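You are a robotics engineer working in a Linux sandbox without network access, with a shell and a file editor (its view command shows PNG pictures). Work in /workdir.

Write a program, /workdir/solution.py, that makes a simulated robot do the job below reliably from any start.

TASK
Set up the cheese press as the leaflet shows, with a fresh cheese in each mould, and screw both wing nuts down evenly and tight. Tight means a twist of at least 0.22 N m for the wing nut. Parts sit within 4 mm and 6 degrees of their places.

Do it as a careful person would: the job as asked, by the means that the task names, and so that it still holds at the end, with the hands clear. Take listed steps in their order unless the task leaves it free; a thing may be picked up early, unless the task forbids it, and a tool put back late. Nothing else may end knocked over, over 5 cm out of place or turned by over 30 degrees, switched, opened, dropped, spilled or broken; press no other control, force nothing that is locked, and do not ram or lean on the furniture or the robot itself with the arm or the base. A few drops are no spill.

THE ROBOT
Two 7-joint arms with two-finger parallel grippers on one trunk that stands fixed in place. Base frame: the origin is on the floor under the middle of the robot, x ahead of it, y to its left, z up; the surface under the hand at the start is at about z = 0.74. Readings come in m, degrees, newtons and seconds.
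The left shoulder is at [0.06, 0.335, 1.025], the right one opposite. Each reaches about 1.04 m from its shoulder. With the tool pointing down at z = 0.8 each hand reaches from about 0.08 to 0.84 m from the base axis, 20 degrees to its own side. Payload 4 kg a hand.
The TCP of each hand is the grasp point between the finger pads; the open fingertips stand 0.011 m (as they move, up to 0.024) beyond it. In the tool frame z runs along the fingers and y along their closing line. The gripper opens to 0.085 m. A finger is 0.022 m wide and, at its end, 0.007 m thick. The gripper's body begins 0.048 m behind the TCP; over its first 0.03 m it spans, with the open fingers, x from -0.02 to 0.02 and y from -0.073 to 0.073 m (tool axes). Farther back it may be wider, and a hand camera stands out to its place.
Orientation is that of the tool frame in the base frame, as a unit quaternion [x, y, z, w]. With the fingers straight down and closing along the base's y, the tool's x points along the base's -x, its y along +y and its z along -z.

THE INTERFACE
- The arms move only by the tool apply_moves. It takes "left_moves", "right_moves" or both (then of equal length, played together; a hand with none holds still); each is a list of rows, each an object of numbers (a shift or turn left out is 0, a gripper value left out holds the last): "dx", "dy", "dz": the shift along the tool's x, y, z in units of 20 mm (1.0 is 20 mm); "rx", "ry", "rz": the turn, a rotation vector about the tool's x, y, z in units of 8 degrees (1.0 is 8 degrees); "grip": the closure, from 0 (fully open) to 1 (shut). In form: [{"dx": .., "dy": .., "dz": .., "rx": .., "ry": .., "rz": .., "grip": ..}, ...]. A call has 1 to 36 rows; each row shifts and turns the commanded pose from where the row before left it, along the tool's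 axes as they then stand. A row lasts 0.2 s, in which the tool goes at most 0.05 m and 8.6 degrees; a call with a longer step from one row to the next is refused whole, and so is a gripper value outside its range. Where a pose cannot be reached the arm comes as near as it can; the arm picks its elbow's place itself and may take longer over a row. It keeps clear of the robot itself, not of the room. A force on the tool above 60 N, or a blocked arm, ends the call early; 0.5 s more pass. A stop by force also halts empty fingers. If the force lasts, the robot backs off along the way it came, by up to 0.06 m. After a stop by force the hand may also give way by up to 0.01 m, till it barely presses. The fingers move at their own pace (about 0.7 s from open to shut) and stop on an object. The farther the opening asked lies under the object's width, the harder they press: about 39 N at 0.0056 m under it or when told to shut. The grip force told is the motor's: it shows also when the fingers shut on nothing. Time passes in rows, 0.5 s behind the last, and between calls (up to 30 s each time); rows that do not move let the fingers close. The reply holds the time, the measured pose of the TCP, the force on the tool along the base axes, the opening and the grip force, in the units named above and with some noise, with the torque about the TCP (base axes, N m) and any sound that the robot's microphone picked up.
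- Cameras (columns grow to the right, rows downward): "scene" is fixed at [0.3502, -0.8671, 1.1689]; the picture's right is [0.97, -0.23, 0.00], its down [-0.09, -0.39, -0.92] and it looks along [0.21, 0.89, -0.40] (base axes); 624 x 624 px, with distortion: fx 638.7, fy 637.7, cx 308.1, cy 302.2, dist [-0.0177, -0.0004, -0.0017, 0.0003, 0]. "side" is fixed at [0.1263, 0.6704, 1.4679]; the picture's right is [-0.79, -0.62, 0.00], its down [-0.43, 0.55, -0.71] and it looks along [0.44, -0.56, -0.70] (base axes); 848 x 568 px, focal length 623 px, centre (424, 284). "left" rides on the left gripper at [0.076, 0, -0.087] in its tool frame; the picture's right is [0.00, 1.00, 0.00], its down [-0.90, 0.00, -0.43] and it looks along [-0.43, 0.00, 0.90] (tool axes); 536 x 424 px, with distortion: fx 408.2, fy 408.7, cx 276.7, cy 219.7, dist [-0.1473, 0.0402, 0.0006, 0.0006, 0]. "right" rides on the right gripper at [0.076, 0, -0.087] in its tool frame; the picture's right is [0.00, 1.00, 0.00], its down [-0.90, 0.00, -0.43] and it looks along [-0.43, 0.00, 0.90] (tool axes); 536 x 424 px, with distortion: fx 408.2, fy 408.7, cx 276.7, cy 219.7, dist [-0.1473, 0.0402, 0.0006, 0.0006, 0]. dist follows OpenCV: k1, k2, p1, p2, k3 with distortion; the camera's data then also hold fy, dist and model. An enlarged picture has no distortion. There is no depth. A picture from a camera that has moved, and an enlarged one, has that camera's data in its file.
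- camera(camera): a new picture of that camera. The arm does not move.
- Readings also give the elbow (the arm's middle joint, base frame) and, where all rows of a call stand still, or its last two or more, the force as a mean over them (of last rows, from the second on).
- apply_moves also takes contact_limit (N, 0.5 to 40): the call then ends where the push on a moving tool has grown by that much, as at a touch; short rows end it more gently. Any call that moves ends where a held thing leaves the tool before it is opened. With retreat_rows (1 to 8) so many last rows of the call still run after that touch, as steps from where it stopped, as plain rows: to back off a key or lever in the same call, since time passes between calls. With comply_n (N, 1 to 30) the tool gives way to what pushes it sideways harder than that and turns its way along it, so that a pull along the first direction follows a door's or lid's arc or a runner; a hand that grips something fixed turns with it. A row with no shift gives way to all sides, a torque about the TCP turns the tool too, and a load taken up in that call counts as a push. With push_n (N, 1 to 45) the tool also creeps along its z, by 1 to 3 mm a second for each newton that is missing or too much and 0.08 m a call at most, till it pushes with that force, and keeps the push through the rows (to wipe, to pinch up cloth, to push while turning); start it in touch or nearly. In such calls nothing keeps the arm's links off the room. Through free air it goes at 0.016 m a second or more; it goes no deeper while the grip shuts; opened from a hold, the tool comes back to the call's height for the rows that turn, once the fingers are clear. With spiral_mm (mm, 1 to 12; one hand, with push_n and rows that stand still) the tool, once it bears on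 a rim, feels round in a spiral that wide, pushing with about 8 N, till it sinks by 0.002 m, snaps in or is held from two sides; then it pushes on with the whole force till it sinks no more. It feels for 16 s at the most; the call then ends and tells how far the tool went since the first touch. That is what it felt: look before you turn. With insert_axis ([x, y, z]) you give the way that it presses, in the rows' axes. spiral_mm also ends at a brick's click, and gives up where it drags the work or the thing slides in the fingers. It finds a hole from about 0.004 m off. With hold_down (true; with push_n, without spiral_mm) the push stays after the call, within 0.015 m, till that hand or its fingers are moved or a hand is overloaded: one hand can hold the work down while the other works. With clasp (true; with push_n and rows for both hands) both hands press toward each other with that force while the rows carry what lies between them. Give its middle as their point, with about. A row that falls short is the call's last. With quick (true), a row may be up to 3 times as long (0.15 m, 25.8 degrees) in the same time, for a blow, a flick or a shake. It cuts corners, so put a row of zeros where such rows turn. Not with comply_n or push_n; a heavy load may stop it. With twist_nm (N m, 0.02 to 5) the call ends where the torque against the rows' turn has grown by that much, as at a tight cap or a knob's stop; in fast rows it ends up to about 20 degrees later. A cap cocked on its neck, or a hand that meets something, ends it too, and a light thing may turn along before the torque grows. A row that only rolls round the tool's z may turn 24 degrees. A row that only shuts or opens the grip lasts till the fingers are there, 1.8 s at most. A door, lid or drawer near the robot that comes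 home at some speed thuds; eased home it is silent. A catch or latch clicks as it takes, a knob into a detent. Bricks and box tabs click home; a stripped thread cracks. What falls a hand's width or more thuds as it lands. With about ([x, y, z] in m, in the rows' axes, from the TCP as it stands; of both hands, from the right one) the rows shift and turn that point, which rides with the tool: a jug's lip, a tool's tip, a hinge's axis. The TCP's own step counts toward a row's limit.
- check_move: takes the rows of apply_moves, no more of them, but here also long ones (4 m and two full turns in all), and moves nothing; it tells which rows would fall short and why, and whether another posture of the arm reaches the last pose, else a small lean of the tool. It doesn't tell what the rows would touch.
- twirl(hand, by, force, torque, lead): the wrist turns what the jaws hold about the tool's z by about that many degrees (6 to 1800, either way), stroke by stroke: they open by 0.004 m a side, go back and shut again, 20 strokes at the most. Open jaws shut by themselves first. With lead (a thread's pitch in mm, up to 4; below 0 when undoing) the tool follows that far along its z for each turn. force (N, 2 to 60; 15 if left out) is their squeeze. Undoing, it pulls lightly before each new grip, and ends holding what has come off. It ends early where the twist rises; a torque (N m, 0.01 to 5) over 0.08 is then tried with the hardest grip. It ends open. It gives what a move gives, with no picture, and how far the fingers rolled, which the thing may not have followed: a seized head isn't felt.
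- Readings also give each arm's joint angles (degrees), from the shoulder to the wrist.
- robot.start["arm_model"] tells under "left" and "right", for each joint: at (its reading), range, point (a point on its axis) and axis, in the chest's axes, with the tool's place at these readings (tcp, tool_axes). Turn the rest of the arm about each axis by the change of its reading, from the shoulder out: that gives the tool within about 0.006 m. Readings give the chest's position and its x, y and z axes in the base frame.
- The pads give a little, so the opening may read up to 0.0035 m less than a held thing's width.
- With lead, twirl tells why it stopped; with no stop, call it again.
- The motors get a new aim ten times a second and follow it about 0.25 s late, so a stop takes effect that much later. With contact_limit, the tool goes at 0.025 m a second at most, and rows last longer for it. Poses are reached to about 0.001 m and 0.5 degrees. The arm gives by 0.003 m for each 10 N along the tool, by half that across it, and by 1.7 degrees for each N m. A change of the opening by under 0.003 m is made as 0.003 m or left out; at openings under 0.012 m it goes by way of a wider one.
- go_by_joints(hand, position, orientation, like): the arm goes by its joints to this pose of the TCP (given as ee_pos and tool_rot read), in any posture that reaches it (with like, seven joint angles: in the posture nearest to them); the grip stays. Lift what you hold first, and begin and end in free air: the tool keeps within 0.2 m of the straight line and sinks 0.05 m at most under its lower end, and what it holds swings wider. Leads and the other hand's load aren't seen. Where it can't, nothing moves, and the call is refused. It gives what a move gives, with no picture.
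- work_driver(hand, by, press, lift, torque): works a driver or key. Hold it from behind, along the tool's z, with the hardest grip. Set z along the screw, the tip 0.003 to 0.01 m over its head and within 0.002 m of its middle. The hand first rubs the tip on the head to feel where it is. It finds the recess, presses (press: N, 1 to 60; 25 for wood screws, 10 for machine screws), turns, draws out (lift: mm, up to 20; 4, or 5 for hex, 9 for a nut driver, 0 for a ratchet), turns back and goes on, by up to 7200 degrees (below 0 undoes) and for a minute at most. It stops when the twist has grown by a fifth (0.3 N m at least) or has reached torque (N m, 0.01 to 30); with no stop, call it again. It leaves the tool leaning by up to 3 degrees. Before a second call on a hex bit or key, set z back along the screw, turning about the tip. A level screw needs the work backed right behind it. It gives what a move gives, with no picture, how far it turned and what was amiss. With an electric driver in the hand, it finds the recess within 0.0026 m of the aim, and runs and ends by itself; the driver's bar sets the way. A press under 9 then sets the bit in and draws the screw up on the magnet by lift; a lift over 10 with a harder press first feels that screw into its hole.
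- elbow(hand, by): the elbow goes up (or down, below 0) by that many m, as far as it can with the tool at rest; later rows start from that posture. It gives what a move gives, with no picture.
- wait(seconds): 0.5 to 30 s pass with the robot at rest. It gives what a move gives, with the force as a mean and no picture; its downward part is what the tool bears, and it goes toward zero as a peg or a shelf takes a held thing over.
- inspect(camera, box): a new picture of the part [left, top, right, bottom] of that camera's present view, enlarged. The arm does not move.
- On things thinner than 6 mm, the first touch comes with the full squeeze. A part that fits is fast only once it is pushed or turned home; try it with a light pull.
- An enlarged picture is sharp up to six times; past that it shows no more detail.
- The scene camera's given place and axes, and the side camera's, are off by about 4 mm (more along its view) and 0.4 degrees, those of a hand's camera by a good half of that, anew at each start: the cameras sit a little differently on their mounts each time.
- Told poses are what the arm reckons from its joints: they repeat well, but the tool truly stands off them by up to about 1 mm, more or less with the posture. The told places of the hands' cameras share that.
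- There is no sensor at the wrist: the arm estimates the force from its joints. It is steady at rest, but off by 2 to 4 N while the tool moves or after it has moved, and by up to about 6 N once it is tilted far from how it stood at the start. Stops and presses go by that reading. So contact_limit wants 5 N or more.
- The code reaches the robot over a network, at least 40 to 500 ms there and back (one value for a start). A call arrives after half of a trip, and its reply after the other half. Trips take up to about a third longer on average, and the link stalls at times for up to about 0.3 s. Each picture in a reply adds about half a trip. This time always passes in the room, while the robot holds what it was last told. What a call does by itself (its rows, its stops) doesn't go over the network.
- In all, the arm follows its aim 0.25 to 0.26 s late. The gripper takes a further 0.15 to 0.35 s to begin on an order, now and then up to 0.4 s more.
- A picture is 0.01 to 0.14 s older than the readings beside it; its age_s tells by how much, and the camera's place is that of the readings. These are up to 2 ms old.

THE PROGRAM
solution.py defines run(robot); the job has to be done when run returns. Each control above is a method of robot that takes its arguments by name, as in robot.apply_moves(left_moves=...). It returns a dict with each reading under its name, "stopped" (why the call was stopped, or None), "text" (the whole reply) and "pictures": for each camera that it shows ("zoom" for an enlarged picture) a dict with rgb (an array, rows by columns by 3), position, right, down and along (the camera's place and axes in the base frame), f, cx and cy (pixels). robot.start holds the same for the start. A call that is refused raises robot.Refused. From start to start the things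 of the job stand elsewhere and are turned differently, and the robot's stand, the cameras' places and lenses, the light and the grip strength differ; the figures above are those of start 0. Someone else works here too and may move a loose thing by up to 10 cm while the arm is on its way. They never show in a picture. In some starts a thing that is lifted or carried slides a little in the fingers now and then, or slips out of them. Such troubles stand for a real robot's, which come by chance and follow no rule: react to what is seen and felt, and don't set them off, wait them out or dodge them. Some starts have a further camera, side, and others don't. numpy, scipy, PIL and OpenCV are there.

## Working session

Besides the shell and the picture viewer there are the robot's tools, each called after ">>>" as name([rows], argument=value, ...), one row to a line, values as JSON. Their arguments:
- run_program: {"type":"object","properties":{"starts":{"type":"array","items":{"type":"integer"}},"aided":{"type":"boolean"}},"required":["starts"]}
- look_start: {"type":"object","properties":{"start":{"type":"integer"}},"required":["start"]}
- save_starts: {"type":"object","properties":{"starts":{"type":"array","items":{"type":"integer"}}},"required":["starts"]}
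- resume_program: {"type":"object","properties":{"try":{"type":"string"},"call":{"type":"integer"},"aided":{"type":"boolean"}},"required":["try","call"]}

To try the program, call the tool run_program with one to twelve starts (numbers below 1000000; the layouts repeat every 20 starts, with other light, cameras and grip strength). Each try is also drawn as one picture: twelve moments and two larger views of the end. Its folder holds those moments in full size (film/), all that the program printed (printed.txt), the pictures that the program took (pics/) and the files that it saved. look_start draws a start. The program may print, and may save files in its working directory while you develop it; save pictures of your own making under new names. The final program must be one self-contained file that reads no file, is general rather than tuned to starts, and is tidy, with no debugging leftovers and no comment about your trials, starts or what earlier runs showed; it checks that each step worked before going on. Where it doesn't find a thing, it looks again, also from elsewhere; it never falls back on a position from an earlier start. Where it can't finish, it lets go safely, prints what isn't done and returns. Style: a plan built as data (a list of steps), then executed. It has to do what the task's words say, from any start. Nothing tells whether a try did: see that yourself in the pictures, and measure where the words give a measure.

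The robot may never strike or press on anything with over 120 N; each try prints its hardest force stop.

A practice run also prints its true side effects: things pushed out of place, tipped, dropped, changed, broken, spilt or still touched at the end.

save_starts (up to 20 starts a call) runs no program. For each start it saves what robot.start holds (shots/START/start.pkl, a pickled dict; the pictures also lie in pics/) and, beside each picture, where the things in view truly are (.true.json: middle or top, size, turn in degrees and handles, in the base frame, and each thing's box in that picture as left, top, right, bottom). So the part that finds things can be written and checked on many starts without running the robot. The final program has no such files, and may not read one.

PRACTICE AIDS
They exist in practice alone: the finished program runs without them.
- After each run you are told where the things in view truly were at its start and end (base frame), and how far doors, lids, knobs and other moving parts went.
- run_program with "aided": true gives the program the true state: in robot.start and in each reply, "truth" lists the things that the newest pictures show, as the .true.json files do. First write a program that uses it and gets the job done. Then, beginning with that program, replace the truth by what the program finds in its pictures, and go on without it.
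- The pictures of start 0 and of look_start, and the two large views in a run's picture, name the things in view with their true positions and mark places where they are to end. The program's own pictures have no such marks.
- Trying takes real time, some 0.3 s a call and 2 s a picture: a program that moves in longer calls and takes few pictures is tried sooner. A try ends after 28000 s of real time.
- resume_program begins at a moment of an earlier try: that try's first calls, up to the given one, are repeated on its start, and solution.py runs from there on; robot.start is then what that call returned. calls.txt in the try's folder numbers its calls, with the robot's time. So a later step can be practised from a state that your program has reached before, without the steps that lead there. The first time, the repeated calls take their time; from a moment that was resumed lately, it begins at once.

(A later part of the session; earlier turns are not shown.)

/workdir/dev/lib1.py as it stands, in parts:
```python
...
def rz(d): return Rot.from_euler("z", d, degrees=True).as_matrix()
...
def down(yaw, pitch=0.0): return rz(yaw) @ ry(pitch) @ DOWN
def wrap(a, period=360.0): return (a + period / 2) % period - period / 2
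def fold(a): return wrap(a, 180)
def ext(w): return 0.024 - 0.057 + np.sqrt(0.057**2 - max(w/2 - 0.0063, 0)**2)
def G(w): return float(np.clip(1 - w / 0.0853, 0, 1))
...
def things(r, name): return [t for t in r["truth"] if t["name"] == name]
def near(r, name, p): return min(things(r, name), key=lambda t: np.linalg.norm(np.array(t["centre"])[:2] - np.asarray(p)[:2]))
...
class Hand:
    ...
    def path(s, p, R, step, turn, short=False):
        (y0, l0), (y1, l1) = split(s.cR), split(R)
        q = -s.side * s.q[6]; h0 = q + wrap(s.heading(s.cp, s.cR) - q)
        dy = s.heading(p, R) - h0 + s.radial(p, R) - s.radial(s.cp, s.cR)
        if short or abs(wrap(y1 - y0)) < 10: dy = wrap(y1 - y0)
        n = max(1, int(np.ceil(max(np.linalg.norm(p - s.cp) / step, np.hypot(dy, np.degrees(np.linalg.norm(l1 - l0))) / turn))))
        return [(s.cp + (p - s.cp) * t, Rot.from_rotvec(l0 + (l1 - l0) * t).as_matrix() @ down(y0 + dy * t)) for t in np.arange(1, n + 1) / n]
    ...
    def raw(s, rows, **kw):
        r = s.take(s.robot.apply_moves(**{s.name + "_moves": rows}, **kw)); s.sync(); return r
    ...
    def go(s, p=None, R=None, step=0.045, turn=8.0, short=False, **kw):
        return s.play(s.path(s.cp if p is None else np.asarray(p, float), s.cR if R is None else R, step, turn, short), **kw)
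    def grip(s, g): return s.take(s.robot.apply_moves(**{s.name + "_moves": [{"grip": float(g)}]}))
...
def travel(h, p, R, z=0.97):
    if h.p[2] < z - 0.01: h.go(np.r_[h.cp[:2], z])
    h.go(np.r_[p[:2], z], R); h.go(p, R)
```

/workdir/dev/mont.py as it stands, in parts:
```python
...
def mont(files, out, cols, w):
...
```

```bash
cd /workdir; cut -c1-220 runs/017_start16/printed.txt | head -30
```

```text
start 0.0 F [-0.7 -2.6 -0.1] Tz -0.08 w 0.0273 0.1 hy -23.0 | [0.517, 0.002] -95.0  {}
shut 0.0 F [-1.2 -5.5  1.2] Tz -0.03 w 0.0181 36.9 hy 0.1 | [0.517, 0.002] -95.0  {}
  0.0 F [-0.5 -4.4 -0.3] Tz 0.23 w 0.0181 36.6 hy -3.7 | [0.517, 0.002] -95.0  {}
  0.0 F [ 1.8 -2.9  1. ] Tz -0.03 w 0.0175 36.6 hy -7.6 | [0.517, 0.002] -95.0  {}
  0.0 F [ 0.5 -4.1 -0.2] Tz -0.05 w 0.0175 36.6 hy -11.7 | [0.517, 0.002] -95.0  {}
  0.0 F [-2.  -6.4 -0.1] Tz -0.13 w 0.0173 36.9 hy -15.9 | [0.517, 0.002] -95.0  {}
  0.0 F [-1.4 -5.8 -0.1] Tz 0.06 w 0.0167 36.8 hy -19.9 | [0.517, 0.002] -95.0  {}
  0.0 F [-2.4 -7.7  0.3] Tz 0.18 w 0.0167 37.0 hy -23.4 | [0.517, 0.002] -95.0  {}
  0.0 F [-0.1 -5.   1. ] Tz 0.29 w 0.0173 37.3 hy -27.2 | [0.517, 0.002] -95.0  {}
  0.0 F [-1.5 -5.9  0.8] Tz 0.7 w 0.0173 37.2 hy -30.6 | [0.517, 0.002] -95.0  {}
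  -1.0 F [ 1.6 -5.5  0.4] Tz 1.11 w 0.0181 36.5 hy -33.8 | [0.516, 0.002] -96.0  {}
  -7.0 F [ 0.3 -4.7  1. ] Tz 0.43 w 0.0181 36.5 hy -38.6 | [0.505, 0.004] -102.0  {}
  -10.0 F [ 0.9 -7.7  0.1] Tz 0.57 w 0.0181 36.9 hy -42.6 | [0.498, 0.005] -105.0  {}
  -14.0 F [ 0.6 -5.3  0.7] Tz 0.77 w 0.0181 36.8 hy -46.4 | [0.491, 0.007] -109.0  {}
  -19.0 F [ 0.9 -5.4  0.9] Tz 0.55 w 0.0181 36.6 hy -50.9 | [0.482, 0.011] -114.0  {}
  -23.0 F [ 0.4 -6.8  1.2] Tz 0.61 w 0.0181 36.9 hy -54.8 | [0.475, 0.014] -118.0  {}
  -26.0 F [ 0.7 -6.7  0.1] Tz 0.74 w 0.0181 36.7 hy -58.4 | [0.469, 0.017] -121.0  {}
  -31.0 F [ 0.2 -4.1 -0.4] Tz 0.67 w 0.0181 36.5 hy -62.9 | [0.461, 0.023] -126.0  {}
  -35.0 F [-1.4 -8.8  0. ] Tz 0.63 w 0.0181 36.4 hy -66.8 | [0.454, 0.027] -129.0  {}
  -38.0 F [ 0.8 -5.3  0.2] Tz 0.65 w 0.0181 36.5 hy -70.5 | [0.449, 0.034] -133.0  {}
  -43.0 F [-0.3 -4.   0.9] Tz 0.54 w 0.0181 36.6 hy -74.8 | [0.443, 0.04] -137.0  {}
  -46.0 F [-1.8 -5.8  0.8] Tz 0.81 w 0.0184 36.6 hy -78.6 | [0.438, 0.043] -141.0  {}
open -46.0 F [-0.3 -2.4 -0.2] Tz -0.07 w 0.04 0.1 hy -78.6 | [0.438, 0.043] -141.0  {}
start 141.0 F [-0.7 -2.3 -1. ] Tz -0.06 w 0.04 0.1 hy -79.6 | [0.438, 0.043] -141.0  {}
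shut 141.0 F [-2.1 -4.9  1.3] Tz 0.01 w 0.0181 36.8 hy -39.8 | [0.438, 0.043] -141.0  {}
  141.0 F [-0.9 -5.   2. ] Tz 0.09 w 0.0181 36.8 hy -43.5 | [0.438, 0.043] -141.0  {}
  141.0 F [-2.  -5.   1.5] Tz 0.08 w 0.0175 36.8 hy -47.3 | [0.438, 0.043] -141.0  {}
  141.0 F [-2.8 -5.4  1.4] Tz -0.08 w 0.0175 36.7 hy -51.6 | [0.438, 0.043] -141.0  {}
  141.0 F [-2.3 -4.4  1.4] Tz -0.05 w 0.0173 37.3 hy -55.4 | [0.438, 0.043] -141.0  {}
  141.0 F [-3.5 -4.6  0.9] Tz 0.05 w 0.0167 36.7 hy -59.3 | [0.438, 0.043] -141.0  {}
```

```bash
cd /workdir
cat > dev/e16.py <<'E'
def run(robot):
    H = Hand(robot, "right"); keys = set(H.r)
    B = things(H.r, "cheese press base")[0]; b = np.array(B["centre"])[:2]; U = rz(fold(B["yaw"] - 90))[:2, 1]
    def nut(k): return near(H.r, "wing nut", b + k * 0.115 * U)
    def engage(k):
        t = nut(k); yaw = wrap(t["yaw"] + 25 - 60, 180) + 60
        H.grip(G(0.022)); travel(H, np.r_[t["centre"][:2], t["foot_top_z"][0] + 0.005 + ext(0.022)], down(yaw - 15), 0.95)
    for k, n in ((-1, 1900 - 900), (1, 1830 - 1560)):
        while n > 0:
            engage(k); a = min(n, 225); H.raw([{"rz": (a + 45) / 8 / 12}] * 12); n -= a; print("run", k, nut(k)["yaw"], nut(k)["foot_top_z"], H.T[2], H.F, H.r["clock"])
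    done = {}
    for p in range(9):
        for k in (-1, 1):
            engage(k); y0 = nut(k)["yaw"]; out = ["%.2f" % H.T[2]]
            H.raw([{"rz": 35 / 24}] * 3)
            for j in range(12):
                H.raw([{"rz": 0.3125}] * 2); out.append("%d:%.2f" % (wrap(y0 - nut(k)["yaw"]), H.T[2]))
                if H.T[2] > 0.5: done[k] = done.get(k, 0) + 1; break
            H.raw([{"rz": -1}] * 2); B = things(H.r, "cheese press base")[0]
            print(k, y0, " ".join(out), "| %.2f" % H.T[2], nut(k)["yaw"], nut(k)["foot_top_z"][0], B["yaw"], things(H.r, "crossbar")[0]["foot_top_z"], [k for k in set(H.r) - keys if "joints allow" not in k and "mean" not in k and "stopped" not in k])
        if min(done.get(1, 0), done.get(-1, 0)) >= 2: break
    H.go(np.r_[H.cp[:2], 0.97])
E
cat dev/lib1.py dev/e16.py > solution.py
```

```text
(no output)
```

>>> resume_program(try="014_start16", call=338, aided=true)

```text
start 16: the program ran to its end; ended at 1127 s after 366 calls; force stops 0; side effects: none; picture: runs/018_start16/film.png
truly, at the start (base frame, m): cheese press base middle [0.519, 0.002, 0.819], turned -95.0 degrees; whey pan middle [0.359, 0.103, 0.75], turned -89.0 degrees; draining board middle [0.37, -0.09, 0.758], turned -90.0 degrees; cheese mould middle [0.318, 0.291, 0.765], turned -81.0 degrees; fresh cheese middle [0.47, 0.414, 0.762], turned -119.0 degrees; follower middle [0.614, 0.239, 0.755], turned -121.0 degrees; pusher block middle [0.447, -0.229, 0.755], turned -144.0 degrees; washer middle [0.547, -0.22, 0.759], turned -67.0 degrees; cheese mould middle [0.366, 0.379, 0.765], turned 105.0 degrees; fresh cheese middle [0.41, 0.269, 0.762], turned -101.0 degrees; follower middle [0.589, 0.354, 0.755], turned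 -21.0 degrees; pusher block middle [0.459, -0.386, 0.755], turned -151.0 degrees; washer middle [0.566, -0.266, 0.759], turned -67.0 degrees; crossbar middle [0.658, -0.305, 0.75], turned 88.0 degrees; wing nut middle [0.379, -0.456, 0.749], turned -125.0 degrees; wing nut middle [0.682, -0.125, 0.749], turned -51.0 degrees
truly, at the end (base frame, m): cheese press base middle [0.518, -0.002, 0.819], turned -96.0 degrees; whey pan middle [0.518, -0.002, 0.776], turned -96.0 degrees; draining board middle [0.519, -0.002, 0.788], turned -96.0 degrees; cheese mould middle [0.514, -0.046, 0.803], turned -87.0 degrees; fresh cheese middle [0.515, -0.046, 0.8], turned -126.0 degrees; follower middle [0.514, -0.047, 0.837], turned -128.0 degrees; pusher block middle [0.524, 0.044, 0.849], turned -150.0 degrees; washer middle [0.531, 0.112, 0.887], turned -74.0 degrees; cheese mould middle [0.524, 0.044, 0.803], turned 99.0 degrees; follower middle [0.524, 0.044, 0.837], turned -27.0 degrees; pusher block middle [0.515, -0.047, 0.849], turned -157.0 degrees; washer middle [0.506, -0.117, 0.885], turned -74.0 degrees; crossbar middle [0.518, -0.003, 0.874], turned 84.0 degrees; wing nut middle [0.53, 0.112, 0.9], turned -15.0 degrees; wing nut middle [0.505, -0.116, 0.899], turned 6.0 degrees; washer rest middle [0.556, -0.243, 0.751], turned -67.0 degrees
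6  0.1736]
-1 -44.0 0.11 21:-0.03 21:-0.13 22:-0.05 22:-0.04 22:0.01 27:-0.06 30:-0.06 35:0.03 40:0.04 44:0.02 49:-0.02 55:0.05 | -0.04 -98.0 0.888 -94.0 [0.864, 0.884] []
SHORT [-1.3    -1.2    -5.1    -0.2847  0.2244 -0.159 ]
1 -148.0 -0.07 0:-0.06 0:-0.01 2:-0.02 7:-0.08 12:-0.02 17:-0.07 22:0.01 27:0.05 32:-0.01 37:-0.07 42:-0.14 47:-0.03 | 0.01 165.0 0.89 -94.0 [0.864, 0.884] []
-1 -98.0 -0.05 0:-0.09 0:-0.11 2:-0.03 7:-0.01 12:-0.03 17:-0.01 22:-0.07 27:-0.01 32:-0.06 37:0.08 42:0.01 47:0.01 | -0.10 -145.0 0.888 -94.0 [0.864, 0.884] []
1 165.0 0.03 0:-0.02 0:-0.09 2:-0.06 7:-0.06 12:-0.06 17:-0.03 22:0.03 27:0.04 32:-0.05 37:-0.06 42:0.00 47:0.03 | -0.03 118.0 0.889 -94.0 [0.864, 0.884] []
-1 -145.0 -0.04 0:-0.13 0:-0.11 2:-0.06 7:-0.06 12:-0.06 18:-0.03 24:-0.04 25:0.01 30:-0.04 32:-0.04 35:-0.02 37:-0.06 | -0.08 -171.0 0.888 -96.0 [0.864, 0.884] []
SHORT [-0.5    -1.      4.0941 -0.0501  0.1541 -0.0013]
1 115.0 -0.09 12:-0.07 12:-0.08 12:-0.09 12:-0.01 17:0.02 21:-0.01 26:-0.07 33:-0.02 33:0.03 40:0.07 45:-0.07 49:-0.02 | -0.08 66.0 0.889 -97.0 [0.864, 0.884] []
-1 -171.0 -0.07 0:-0.06 0:0.03 3:0.01 7:0.06 12:-0.01 17:-0.06 22:0.00 27:0.02 32:-0.02 37:0.00 42:0.05 47:0.04 | -0.13 142.0 0.888 -97.0 [0.864, 0.884] []
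1 66.0 -0.06 0:0.00 0:-0.07 2:-0.01 7:-0.05 9:-0.04 13:0.04 15:0.02 20:-0.01 22:0.03 27:0.04 29:-0.11 29:-0.10 | -0.03 52.0 0.889 -97.0 [0.864, 0.884] []
-1 142.0 0.03 0:0.02 0:-0.03 2:0.00 7:-0.06 12:-0.02 17:-0.02 22:0.05 27:-0.03 32:0.04 37:-0.05 42:-0.05 47:-0.04 | -0.01 95.0 0.888 -96.0 [0.864, 0.884] []
1 46.0 -0.07 0:-0.06 0:-0.07 0:-0.05 0:-0.08 0:-0.06 4:0.01 8:0.13 10:0.04 10:0.05 13:0.03 13:0.03 14:-0.05 | -0.21 32.0 0.889 -96.0 [0.864, 0.884] []
SHORT [-1.      4.1     0.5     0.6405 -0.1679  0.6207]
-1 95.0 0.07 0:-0.03 0:-0.05 2:-0.01 7:-0.07 12:-0.04 17:0.04 22:0.00 27:0.01 32:-0.04 37:0.00 42:0.01 47:-0.08 | 0.07 47.0 0.887 -96.0 [0.863, 0.885] []
1 32.0 -0.02 0:-0.01 0:-0.12 2:0.02 7:0.03 12:-0.02 17:-0.03 22:0.00 27:0.05 32:0.01 37:0.07 42:0.09 47:-0.10 | -0.06 -15.0 0.889 -96.0 [0.863, 0.885] []
-1 47.0 0.01 0:0.01 0:0.02 2:0.01 7:0.04 12:0.05 17:0.17 22:-0.06 27:-0.07 32:0.09 37:0.05 37:0.16 42:0.09 | -0.02 6.0 0.887 -96.0 [0.863, 0.885] []
SHORT [ -16.9    -138.4      -0.7       0.2089   -0.4679   -4.4036]
SHORT [ -17.1    -135.8      31.5941    0.3235   -0.473    -3.8325]
1 -15.0 -0.03 0:0.00 0:0.09 0:-0.10 0:-0.07 0:0.03 0:-0.05 0:0.02 0:0.01 0:0.00 0:0.04 0:0.02 0:-0.05 | -0.05 -15.0 0.889 -96.0 [0.863, 0.885] []
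```

```bash
cd /workdir; cut -c1-260 runs/018_start16/printed.txt | head -12
```

```text
run -1 -44.0 [0.891, 0.914] -0.01 [-1.6 -3.9  0.1] 606.4
run -1 95.0 [0.89, 0.913] -0.01 [-0.3 -1.9  0.8] 620.8
run -1 11.0 [0.89, 0.913] 0.05 [-0.3 -1.4  0.8] 628.9
SHORT [ -0.8     -1.8    -10.6      0.0258   0.1104   0.5841]
run -1 148.0 [0.889, 0.912] -0.02 [-2.5 -3.3  0.1] 648.1
run -1 51.0 [0.889, 0.912] -0.09 [-0.6 -1.9  1. ] 660.4
run 1 -125.0 [0.89, 0.913] -0.07 [ 1.6 -3.8 -0.5] 670.1
SHORT [ -2.       0.1    -25.2      0.1134   0.0202   0.5839]
run 1 -133.0 [0.89, 0.913] -0.07 [-1.1 -1.7 -0.6] 677.3
SHORT [ -1.3      0.5    -23.5      0.1127   0.0208   0.5845]
-1 50.0 -0.07 0:0.03 1:0.02 7:-0.01 12:-0.01 18:0.00 25:0.03 29:0.01 35:-0.03 42:0.00 47:0.01 48:-0.10 48:-0.04 | -0.02 2.0 0.889 -94.0 [0.864, 0.884] []
1 -89.0 -0.03 0:0.06 0:0.05 5:-0.04 13:0.05 14:0.01 21:-0.05 26:-0.03 31:0.02 36:0.07 40:-0.09 44:0.00 46:-0.07 | -0.10 -135.0 0.89 -94.0 [0.864, 0.884] []
```

```bash
cd /workdir; sed -i 's/yaw = wrap(t\["yaw"\] + 25 - 60, 180) + 60/yaw = wrap(t["yaw"] + 10 + 90, 180) - 90/; s/down(yaw - 15)/down(yaw - 10)/; s/a = min(n, 225); H.raw(\[{"rz": (a + 45) \/ 8 \/ 12}\] \* 12)/a = min(n, 90); H.raw([{"rz": (a + 35) \/ 8 \/ 6}] * 6)/' dev/e16.py; grep -n "yaw = \|a = min" dev/e16.py; cat dev/lib1.py dev/e16.py > solution.py
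```

```text
6:        t = nut(k); yaw = wrap(t["yaw"] + 10 + 90, 180) - 90
10:            engage(k); a = min(n, 90); H.raw([{"rz": (a + 35) / 8 / 6}] * 6); n -= a; print("run", k, nut(k)["yaw"], nut(k)["foot_top_z"], H.T[2], H.F, H.r["clock"])
```

>>> resume_program(try="014_start16", call=338, aided=true)

```text
start 16: the program ran to its end; ended at 1100 s after 367 calls; force stops 0; side effects: none; picture: runs/019_start16/film.png
truly, at the start (base frame, m): cheese press base middle [0.519, 0.002, 0.819], turned -95.0 degrees; whey pan middle [0.359, 0.103, 0.75], turned -89.0 degrees; draining board middle [0.37, -0.09, 0.758], turned -90.0 degrees; cheese mould middle [0.318, 0.291, 0.765], turned -81.0 degrees; fresh cheese middle [0.47, 0.414, 0.762], turned -119.0 degrees; follower middle [0.614, 0.239, 0.755], turned -121.0 degrees; pusher block middle [0.447, -0.229, 0.755], turned -144.0 degrees; washer middle [0.547, -0.22, 0.759], turned -67.0 degrees; cheese mould middle [0.366, 0.379, 0.765], turned 105.0 degrees; fresh cheese middle [0.41, 0.269, 0.762], turned -101.0 degrees; follower middle [0.589, 0.354, 0.755], turned -21.0 degrees; pusher block middle [0.459, -0.386, 0.755], turned -151.0 degrees; washer middle [0.566, -0.266, 0.759], turned -67.0 degrees; crossbar middle [0.658, -0.305, 0.75], turned 88.0 degrees; wing nut middle [0.379, -0.456, 0.749], turned -125.0 degrees; wing nut middle [0.682, -0.125, 0.749], turned -51.0 degrees
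truly, at the end (base frame, m): cheese press base middle [0.517, 0.002, 0.819], turned -96.0 degrees; whey pan middle [0.517, 0.002, 0.775], turned -96.0 degrees; draining board middle [0.518, 0.003, 0.787], turned -96.0 degrees; cheese mould middle [0.514, -0.043, 0.802], turned -86.0 degrees; follower middle [0.514, -0.043, 0.837], turned -127.0 degrees; pusher block middle [0.523, 0.049, 0.848], turned -149.0 degrees; washer middle [0.53, 0.116, 0.885], turned -74.0 degrees; cheese mould middle [0.523, 0.048, 0.802], turned 100.0 degrees; follower middle [0.523, 0.048, 0.837], turned -27.0 degrees; pusher block middle [0.514, -0.043, 0.848], turned -157.0 degrees; washer middle [0.506, -0.112, 0.885], turned -74.0 degrees; crossbar middle [0.517, 0.002, 0.873], turned 84.0 degrees; wing nut middle [0.529, 0.117, 0.899], turned -101.0 degrees; wing nut middle [0.505, -0.112, 0.899], turned -111.0 degrees; leaflet middle [0.798, 0.202, 0.873], turned -83.0 degrees; washer rest middle [0.556, -0.243, 0.751], turned -67.0 degrees
03 21:0.05 26:-0.02 31:-0.04 36:-0.06 41:0.04 46:-0.01 51:-0.06 56:-0.09 | -0.02 -130.0 0.888 -95.0 [0.864, 0.884] []
1 -22.0 -0.01 1:-0.04 6:-0.03 11:0.06 16:-0.03 21:-0.03 26:-0.04 31:-0.09 36:-0.06 41:-0.05 46:0.04 51:-0.11 56:0.02 | 0.11 -78.0 0.889 -95.0 [0.864, 0.884] []
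-1 -130.0 -0.02 3:-0.06 7:0.06 11:0.00 20:-0.03 21:-0.12 28:0.01 33:0.05 37:-0.04 42:-0.05 46:0.01 51:-0.03 56:-0.08 | -0.04 174.0 0.888 -95.0 [0.864, 0.884] []
1 -78.0 0.01 1:-0.03 6:0.03 11:-0.12 16:-0.08 22:-0.01 26:0.01 32:0.07 37:0.00 41:-0.08 48:0.03 51:-0.07 57:-0.03 | 0.00 -135.0 0.888 -95.0 [0.864, 0.884] []
-1 174.0 -0.05 2:-0.02 6:-0.07 11:0.04 16:0.07 21:-0.10 26:-0.05 31:-0.06 36:-0.05 41:0.05 46:0.01 51:-0.03 56:-0.06 | -0.06 118.0 0.888 -95.0 [0.864, 0.884] []
1 -135.0 -0.16 1:-0.01 6:0.01 11:-0.08 17:0.07 21:0.04 27:-0.04 31:-0.11 36:-0.07 41:0.00 46:-0.05 51:-0.08 56:-0.01 | -0.11 169.0 0.888 -95.0 [0.864, 0.884] []
-1 118.0 -0.11 1:0.02 6:0.03 12:-0.06 17:0.05 21:-0.07 26:-0.01 31:0.07 36:0.00 41:0.02 46:-0.10 51:0.01 56:0.07 | -0.01 62.0 0.888 -95.0 [0.863, 0.884] []
1 169.0 0.07 2:-0.02 6:-0.02 11:0.11 16:0.00 21:-0.03 26:0.05 31:-0.04 36:-0.03 41:0.02 46:-0.05 51:-0.01 56:0.01 | -0.08 113.0 0.888 -95.0 [0.864, 0.884] []
-1 62.0 -0.15 1:0.09 6:-0.03 10:0.12 15:0.06 20:0.02 25:0.10 30:0.08 35:-0.06 40:0.07 45:0.10 56:0.02 60:0.10 | -0.01 1.0 0.887 -95.0 [0.863, 0.884] []
1 113.0 -0.10 1:0.02 6:0.01 11:0.09 16:-0.01 21:0.02 26:0.05 31:-0.02 36:0.07 41:0.07 46:0.00 51:0.03 56:-0.05 | 0.06 57.0 0.888 -95.0 [0.863, 0.884] []
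-1 1.0 -0.03 0:0.10 5:0.17 10:0.08 15:0.22 19:0.15 25:0.20 29:0.19 34:0.00 44:0.14 49:0.27 54:0.24 59:0.27 | -0.05 -58.0 0.887 -95.0 [0.863, 0.884] []
1 57.0 0.00 1:0.07 5:0.08 10:0.06 15:0.00 20:0.01 25:-0.03 30:0.07 35:0.08 40:0.11 45:0.14 50:0.05 55:0.14 | -0.11 2.0 0.888 -95.0 [0.863, 0.884] []
-1 -58.0 0.00 0:0.06 7:0.17 12:0.26 17:0.27 22:0.34 27:0.31 31:0.40 36:0.46 41:0.46 46:0.48 51:0.44 52:0.27 | -0.01 -110.0 0.887 -95.0 [0.863, 0.884] []
1 2.0 -0.06 1:0.00 5:0.04 9:0.18 15:0.19 25:-0.08 30:0.13 35:0.24 40:0.14 45:0.09 50:0.21 55:0.17 59:0.18 | -0.02 -57.0 0.888 -95.0 [0.863, 0.884] []
-1 -110.0 0.02 0:0.12 0:0.76 | -0.08 -110.0 0.887 -95.0 [0.863, 0.884] []
1 -57.0 -0.10 1:-0.04 4:0.14 9:0.24 14:0.18 19:0.22 29:0.13 33:0.24 38:0.35 43:0.34 43:0.19 44:1.48 | 0.04 -101.0 0.887 -96.0 [0.863, 0.883] []
-1 -111.0 -0.02 0:0.84 | 0.03 -111.0 0.887 -96.0 [0.863, 0.883] []
1 -101.0 -0.07 0:0.16 0:0.98 | -0.03 -101.0 0.887 -96.0 [0.863, 0.883] []
```

```bash
cd /workdir
python3 - <<'E'
import pickle,sys,json,glob
sys.path.insert(0,'dev'); from mont import mont
import cv2
log=pickle.load(open('runs/004_start0/log.pkl','rb'))
ims=[]
for i,(tag,pic) in enumerate(log):
    im=pic['rgb'][:,:,::-1].copy(); cv2.putText(im,f'{i} {tag}',(4,18),0,0.6,(0,255,255),2); ims.append(im)
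print(len(ims)); mont(ims,'/tmp/a.png',5,390)
for s in (0,7,16):
  for g in glob.glob(f'shots/{s}/**/*scene*.true.json',recursive=True):
    d=json.load(open(g)); L=d if isinstance(d,list) else d.get('things',d)
    print([t for t in L if t['name'] in('leaflet','washer rest')], set(t['name'] for t in L) if s==0 else '')
E
```

```text
26
[] {'pusher block', 'follower', 'washer', 'draining board', 'fresh cheese', 'cheese press base', 'cheese mould', 'whey pan', 'crossbar', 'wing nut'}
[] 
[] 
```

View /tmp/a.png

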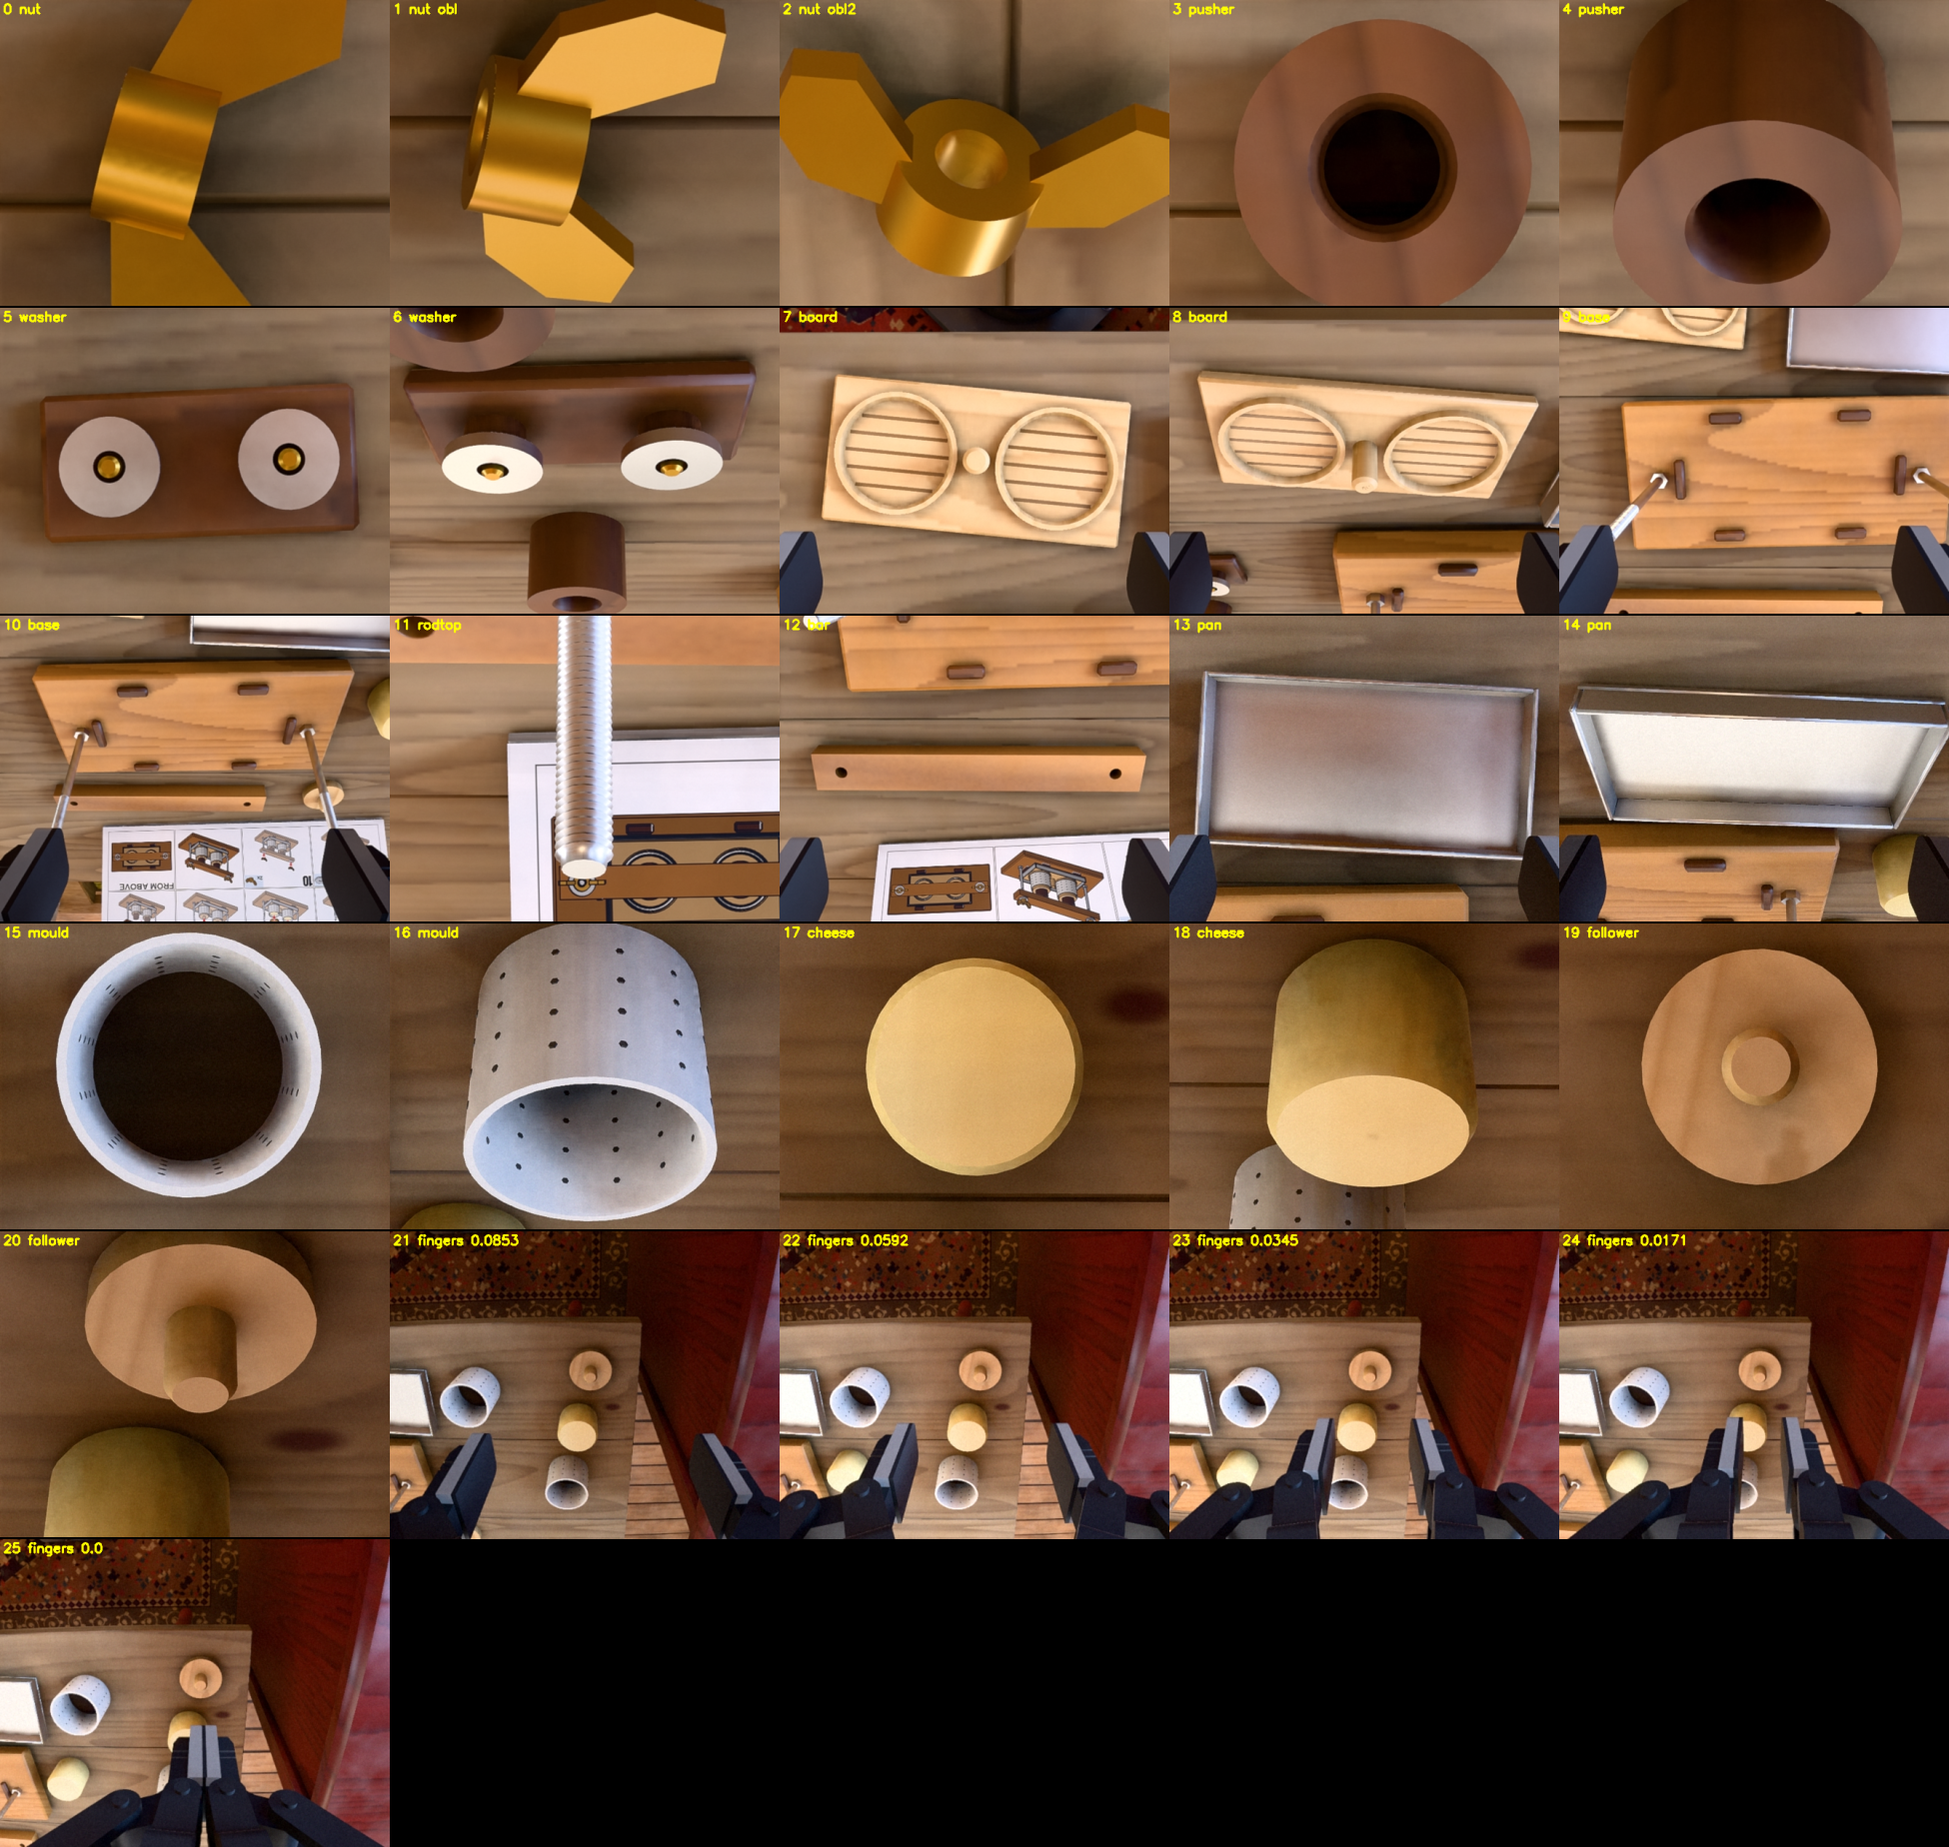

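```bash
mkdir -p /workdir/src; cd /workdir; cat > dev/c1.py <<'E'
import pickle, numpy as np, cv2, glob
np.set_printoptions(precision=2,suppress=True,linewidth=160)
def proj(pic,P):
    d=P-pic['position']; x=d@pic['right']; y=d@pic['down']; z=d@pic['along']; x=x/z;y=y/z
    k1,k2=pic['dist'][:2]; r=x*x+y*y; s=1+k1*r+k2*r*r
    return np.stack([pic['f']*x*s+pic['cx'],pic['fy']*y*s+pic['cy']],-1)
spots={'cheese press base':[(0,0,.766),(.04,.02,.766),(-.04,-.02,.766)],'whey pan':[(0,0,.744),(.05,0,.744)],'draining board':[(.046,.005,.748),(-.046,.005,.748),(0,.03,.748)],
'cheese mould':[(0,0,.76)],'fresh cheese':[(0,0,.784)],'follower':[(.017,0,.752),(-.017,0,.752),(0,.017,.752),(0,-.017,.752)],'pusher block':[(.014,0,.77),(-.014,0,.77),(0,.014,.77),(0,-.014,.77)],
'washer':[(.009,0,.761),(-.009,0,.761),(0,.009,.761)],'crossbar':[(0,0,.76),(.07,0,.76),(-.07,0,.76)],'wing nut':[(.016,-.002,.7515),(-.016,-.002,.7515)]}
out={k:[] for k in spots}; tabs=[]; spread=[]
for f in sorted(glob.glob('runs/010_start*/log.pkl')):
    log,truth=pickle.load(open(f,'rb'))
    for e in log:
        if e['tag']!='survey': continue
        pic=e['pic']; im=np.log(cv2.GaussianBlur(pic['rgb'].astype(np.float32),(0,0),1)+8)
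        F=np.stack([im.mean(2),im[...,0]-im[...,1],im[...,1]-im[...,2]],-1)
        A=F[:280].reshape(-1,3); m=(A[:,1]>0.08)&(A[:,1]<0.38)&(A[:,2]>0.12)&(A[:,2]<0.55)&(A[:,0]>3.9)
        tab=np.median(A[m],0); tabs.append(np.r_[tab,m.mean()]); spread.append(A[m].std(0))
        for t in truth:
            c,s=np.cos(np.radians(t['yaw'])),np.sin(np.radians(t['yaw']))
            P=np.array([[t['centre'][0]+c*x-s*y,t['centre'][1]+s*x+c*y,z] for x,y,z in spots[t['name']]]); uv=proj(pic,P)
            if (uv[:,0]>5).all() and (uv[:,0]<530).all() and (uv[:,1]>5).all() and (uv[:,1]<270).all():
                out[t['name']].append(np.median(F[uv[:,1].astype(int),uv[:,0].astype(int)],0)-tab)
tabs=np.array(tabs); print('table',np.percentile(tabs,[0,5,50,95,100],axis=0).T, np.median(spread,0))
for k,v in out.items():
    v=np.array(v); print(f'{k:18s}',len(v),*np.percentile(v,[3,50,97],axis=0).T)
E
python3 dev/c1.py
python3 - <<'E'
import pickle,cv2,sys
sys.path.insert(0,'/workdir/dev'); from mont import mont
log,truth=pickle.load(open('/workdir/runs/010_start4/log.pkl','rb'))
f=[e for e in log if e['tag']=='fingers']
for e in log[::3]:
    p=e['pic']; R=e['R']; print(e['hand'],e['tag'],e['w'],(R.T@(p['position']-e['p'])).round(4),(R.T@p['along']).round(4),(R.T@p['right']).round(4),p['f'],p['cx'],p['cy'])
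mont([f[i]['pic']['rgb'][:,:,::-1].copy() for i in (3,4)],'/tmp/a.png',2,800)
E
```

```text
table [[4.27 4.51 4.68 4.87 5.01]
 [0.11 0.14 0.2  0.26 0.29]
 [0.19 0.21 0.26 0.31 0.35]
 [0.28 0.41 0.71 0.99 0.99]] [0.2  0.06 0.07]
cheese press base  20 [0.09 0.17 0.28] [0.09 0.13 0.15] [0.09 0.18 0.28]
whey pan           21 [0.34 0.61 0.81] [-0.28 -0.18 -0.07] [-0.43 -0.28 -0.19]
draining board     16 [0.4  0.52 0.59] [-0.06 -0.03 -0.01] [-0.02 -0.01  0.03]
cheese mould       36 [-1.7  -1.47 -1.25] [0.12 0.21 0.4 ] [0.11 0.38 0.6 ]
fresh cheese       40 [0.45 0.7  0.85] [-0.21 -0.13 -0.01] [-0.06  0.02  0.15]
follower           45 [0.15 0.46 0.64] [-0.09 -0.02  0.1 ] [-0.03  0.03  0.16]
pusher block       33 [-0.54 -0.34 -0.22] [0.08 0.19 0.25] [-0.22  0.01  0.13]
washer             51 [0.54 0.72 0.87] [-0.23 -0.18 -0.13] [-0.34 -0.27 -0.21]
crossbar           19 [0.03 0.07 0.17] [0.11 0.14 0.17] [0.03 0.11 0.21]
wing nut           49 [-0.54  0.04  0.38] [0.05 0.12 0.24] [0.5  0.88 1.57]
left survey 0.0853 [ 0.0762  0.0006 -0.0877] [-4.315e-01  3.000e-04  9.021e-01] [-1.2e-03  1.0e+00 -9.0e-04] 408.2 276.7 219.7
left survey 0.0853 [ 0.0763  0.0004 -0.0879] [-4.303e-01 -6.000e-04  9.027e-01] [-1.3e-03  1.0e+00  1.0e-04] 408.2 276.7 219.7
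left fingers 0.0401 [ 0.0762  0.0003 -0.088 ] [-4.303e-01 -7.000e-04  9.027e-01] [-1.3e-03  1.0e+00  2.0e-04] 1017.2 270.0 -20.7
right survey 0.0853 [ 0.0756 -0.0004 -0.0861] [-0.4306  0.0011  0.9025] [-0.0015  1.     -0.0019] 408.2 276.7 219.7
right fingers 0.0201 [ 0.0756 -0.0007 -0.0862] [-4.306e-01  9.000e-04  9.025e-01] [-0.0016  1.     -0.0017] 1017.2 270.0 -20.7
```

View /tmp/a.png

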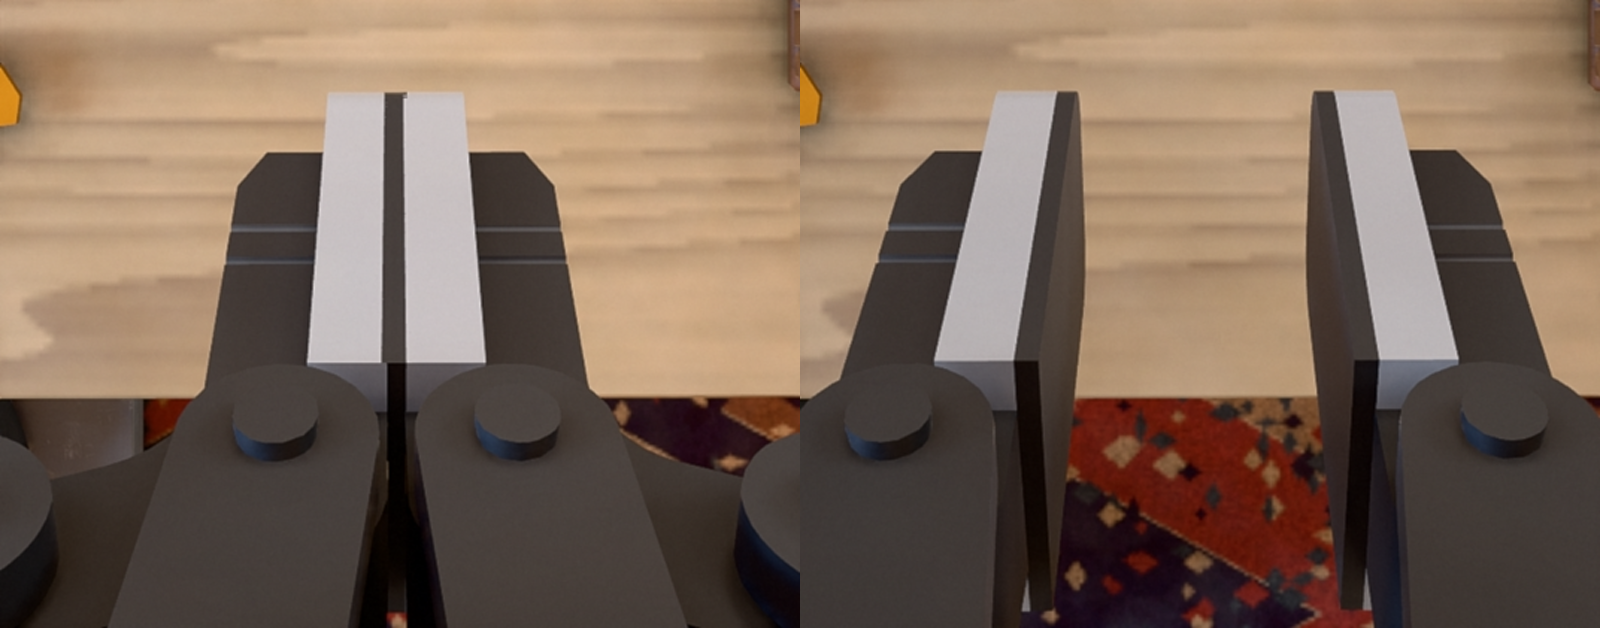

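```bash
cd /workdir; cat > dev/ortho.py <<'E'
import numpy as np, cv2
def proj(pic,P):
    d=P-pic['position']; x=d@pic['right']; y=d@pic['down']; z=d@pic['along']; x=x/z;y=y/z
    k1,k2=pic['dist'][:2] if 'dist' in pic else (0,0); r=np.minimum(x*x+y*y,1.5); s=1+k1*r+k2*r*r
    return np.stack([pic['f']*x*s+pic['cx'],pic.get('fy',pic['f'])*y*s+pic['cy']],-1)
def ortho(pic,o,eu,ev,ur,vr,res,grid):
    u,v=np.meshgrid(np.arange(ur[0],ur[1],res),np.arange(vr[1],vr[0],-res))
    P=np.array(o)+u[...,None]*np.array(eu)/1000+v[...,None]*np.array(ev)/1000
    uv=proj(pic,P).astype(np.float32); im=cv2.remap(pic['rgb'][:,:,::-1].copy(),uv[...,0],uv[...,1],cv2.INTER_CUBIC)
    for a in range(int(np.ceil(ur[0]/grid))*grid,ur[1],grid):
        x=int((a-ur[0])/res); im[::4,x]=(0,255,0); cv2.putText(im,str(a),(x+2,10),0,.35,(0,255,255))
    for a in range(int(np.ceil(vr[0]/grid))*grid,vr[1],grid):
        y=min(int((vr[1]-a)/res),im.shape[0]-1); im[y,::4]=(0,255,0); cv2.putText(im,str(a),(2,y-2),0,.35,(0,255,255))
    return im
E
python3 - <<'E'
import pickle,sys,cv2,numpy as np
sys.path.insert(0,'dev'); from ortho import *; from mont import mont
log,truth=pickle.load(open('runs/010_start16/log.pkl','rb')); S=[e['pic'] for e in log if e['tag']=='survey']
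a=np.radians(-83); U=np.array([np.cos(a),np.sin(a),0]); V=np.array([-np.sin(a),np.cos(a),0])
ims=[ortho(S[i],(.798,.202,.74),U,V,(-300,300),(-160,200),1,20) for i in (1,2,5)]
s=pickle.load(open('shots/16/start.pkl','rb'))
for n,p in s['pictures'].items():
    if n in('scene','side'): ims.append(p['rgb'][:,:,::-1].copy())
mont(ims,'/tmp/a.png',3,600)
E
```

```text
(no output)
```

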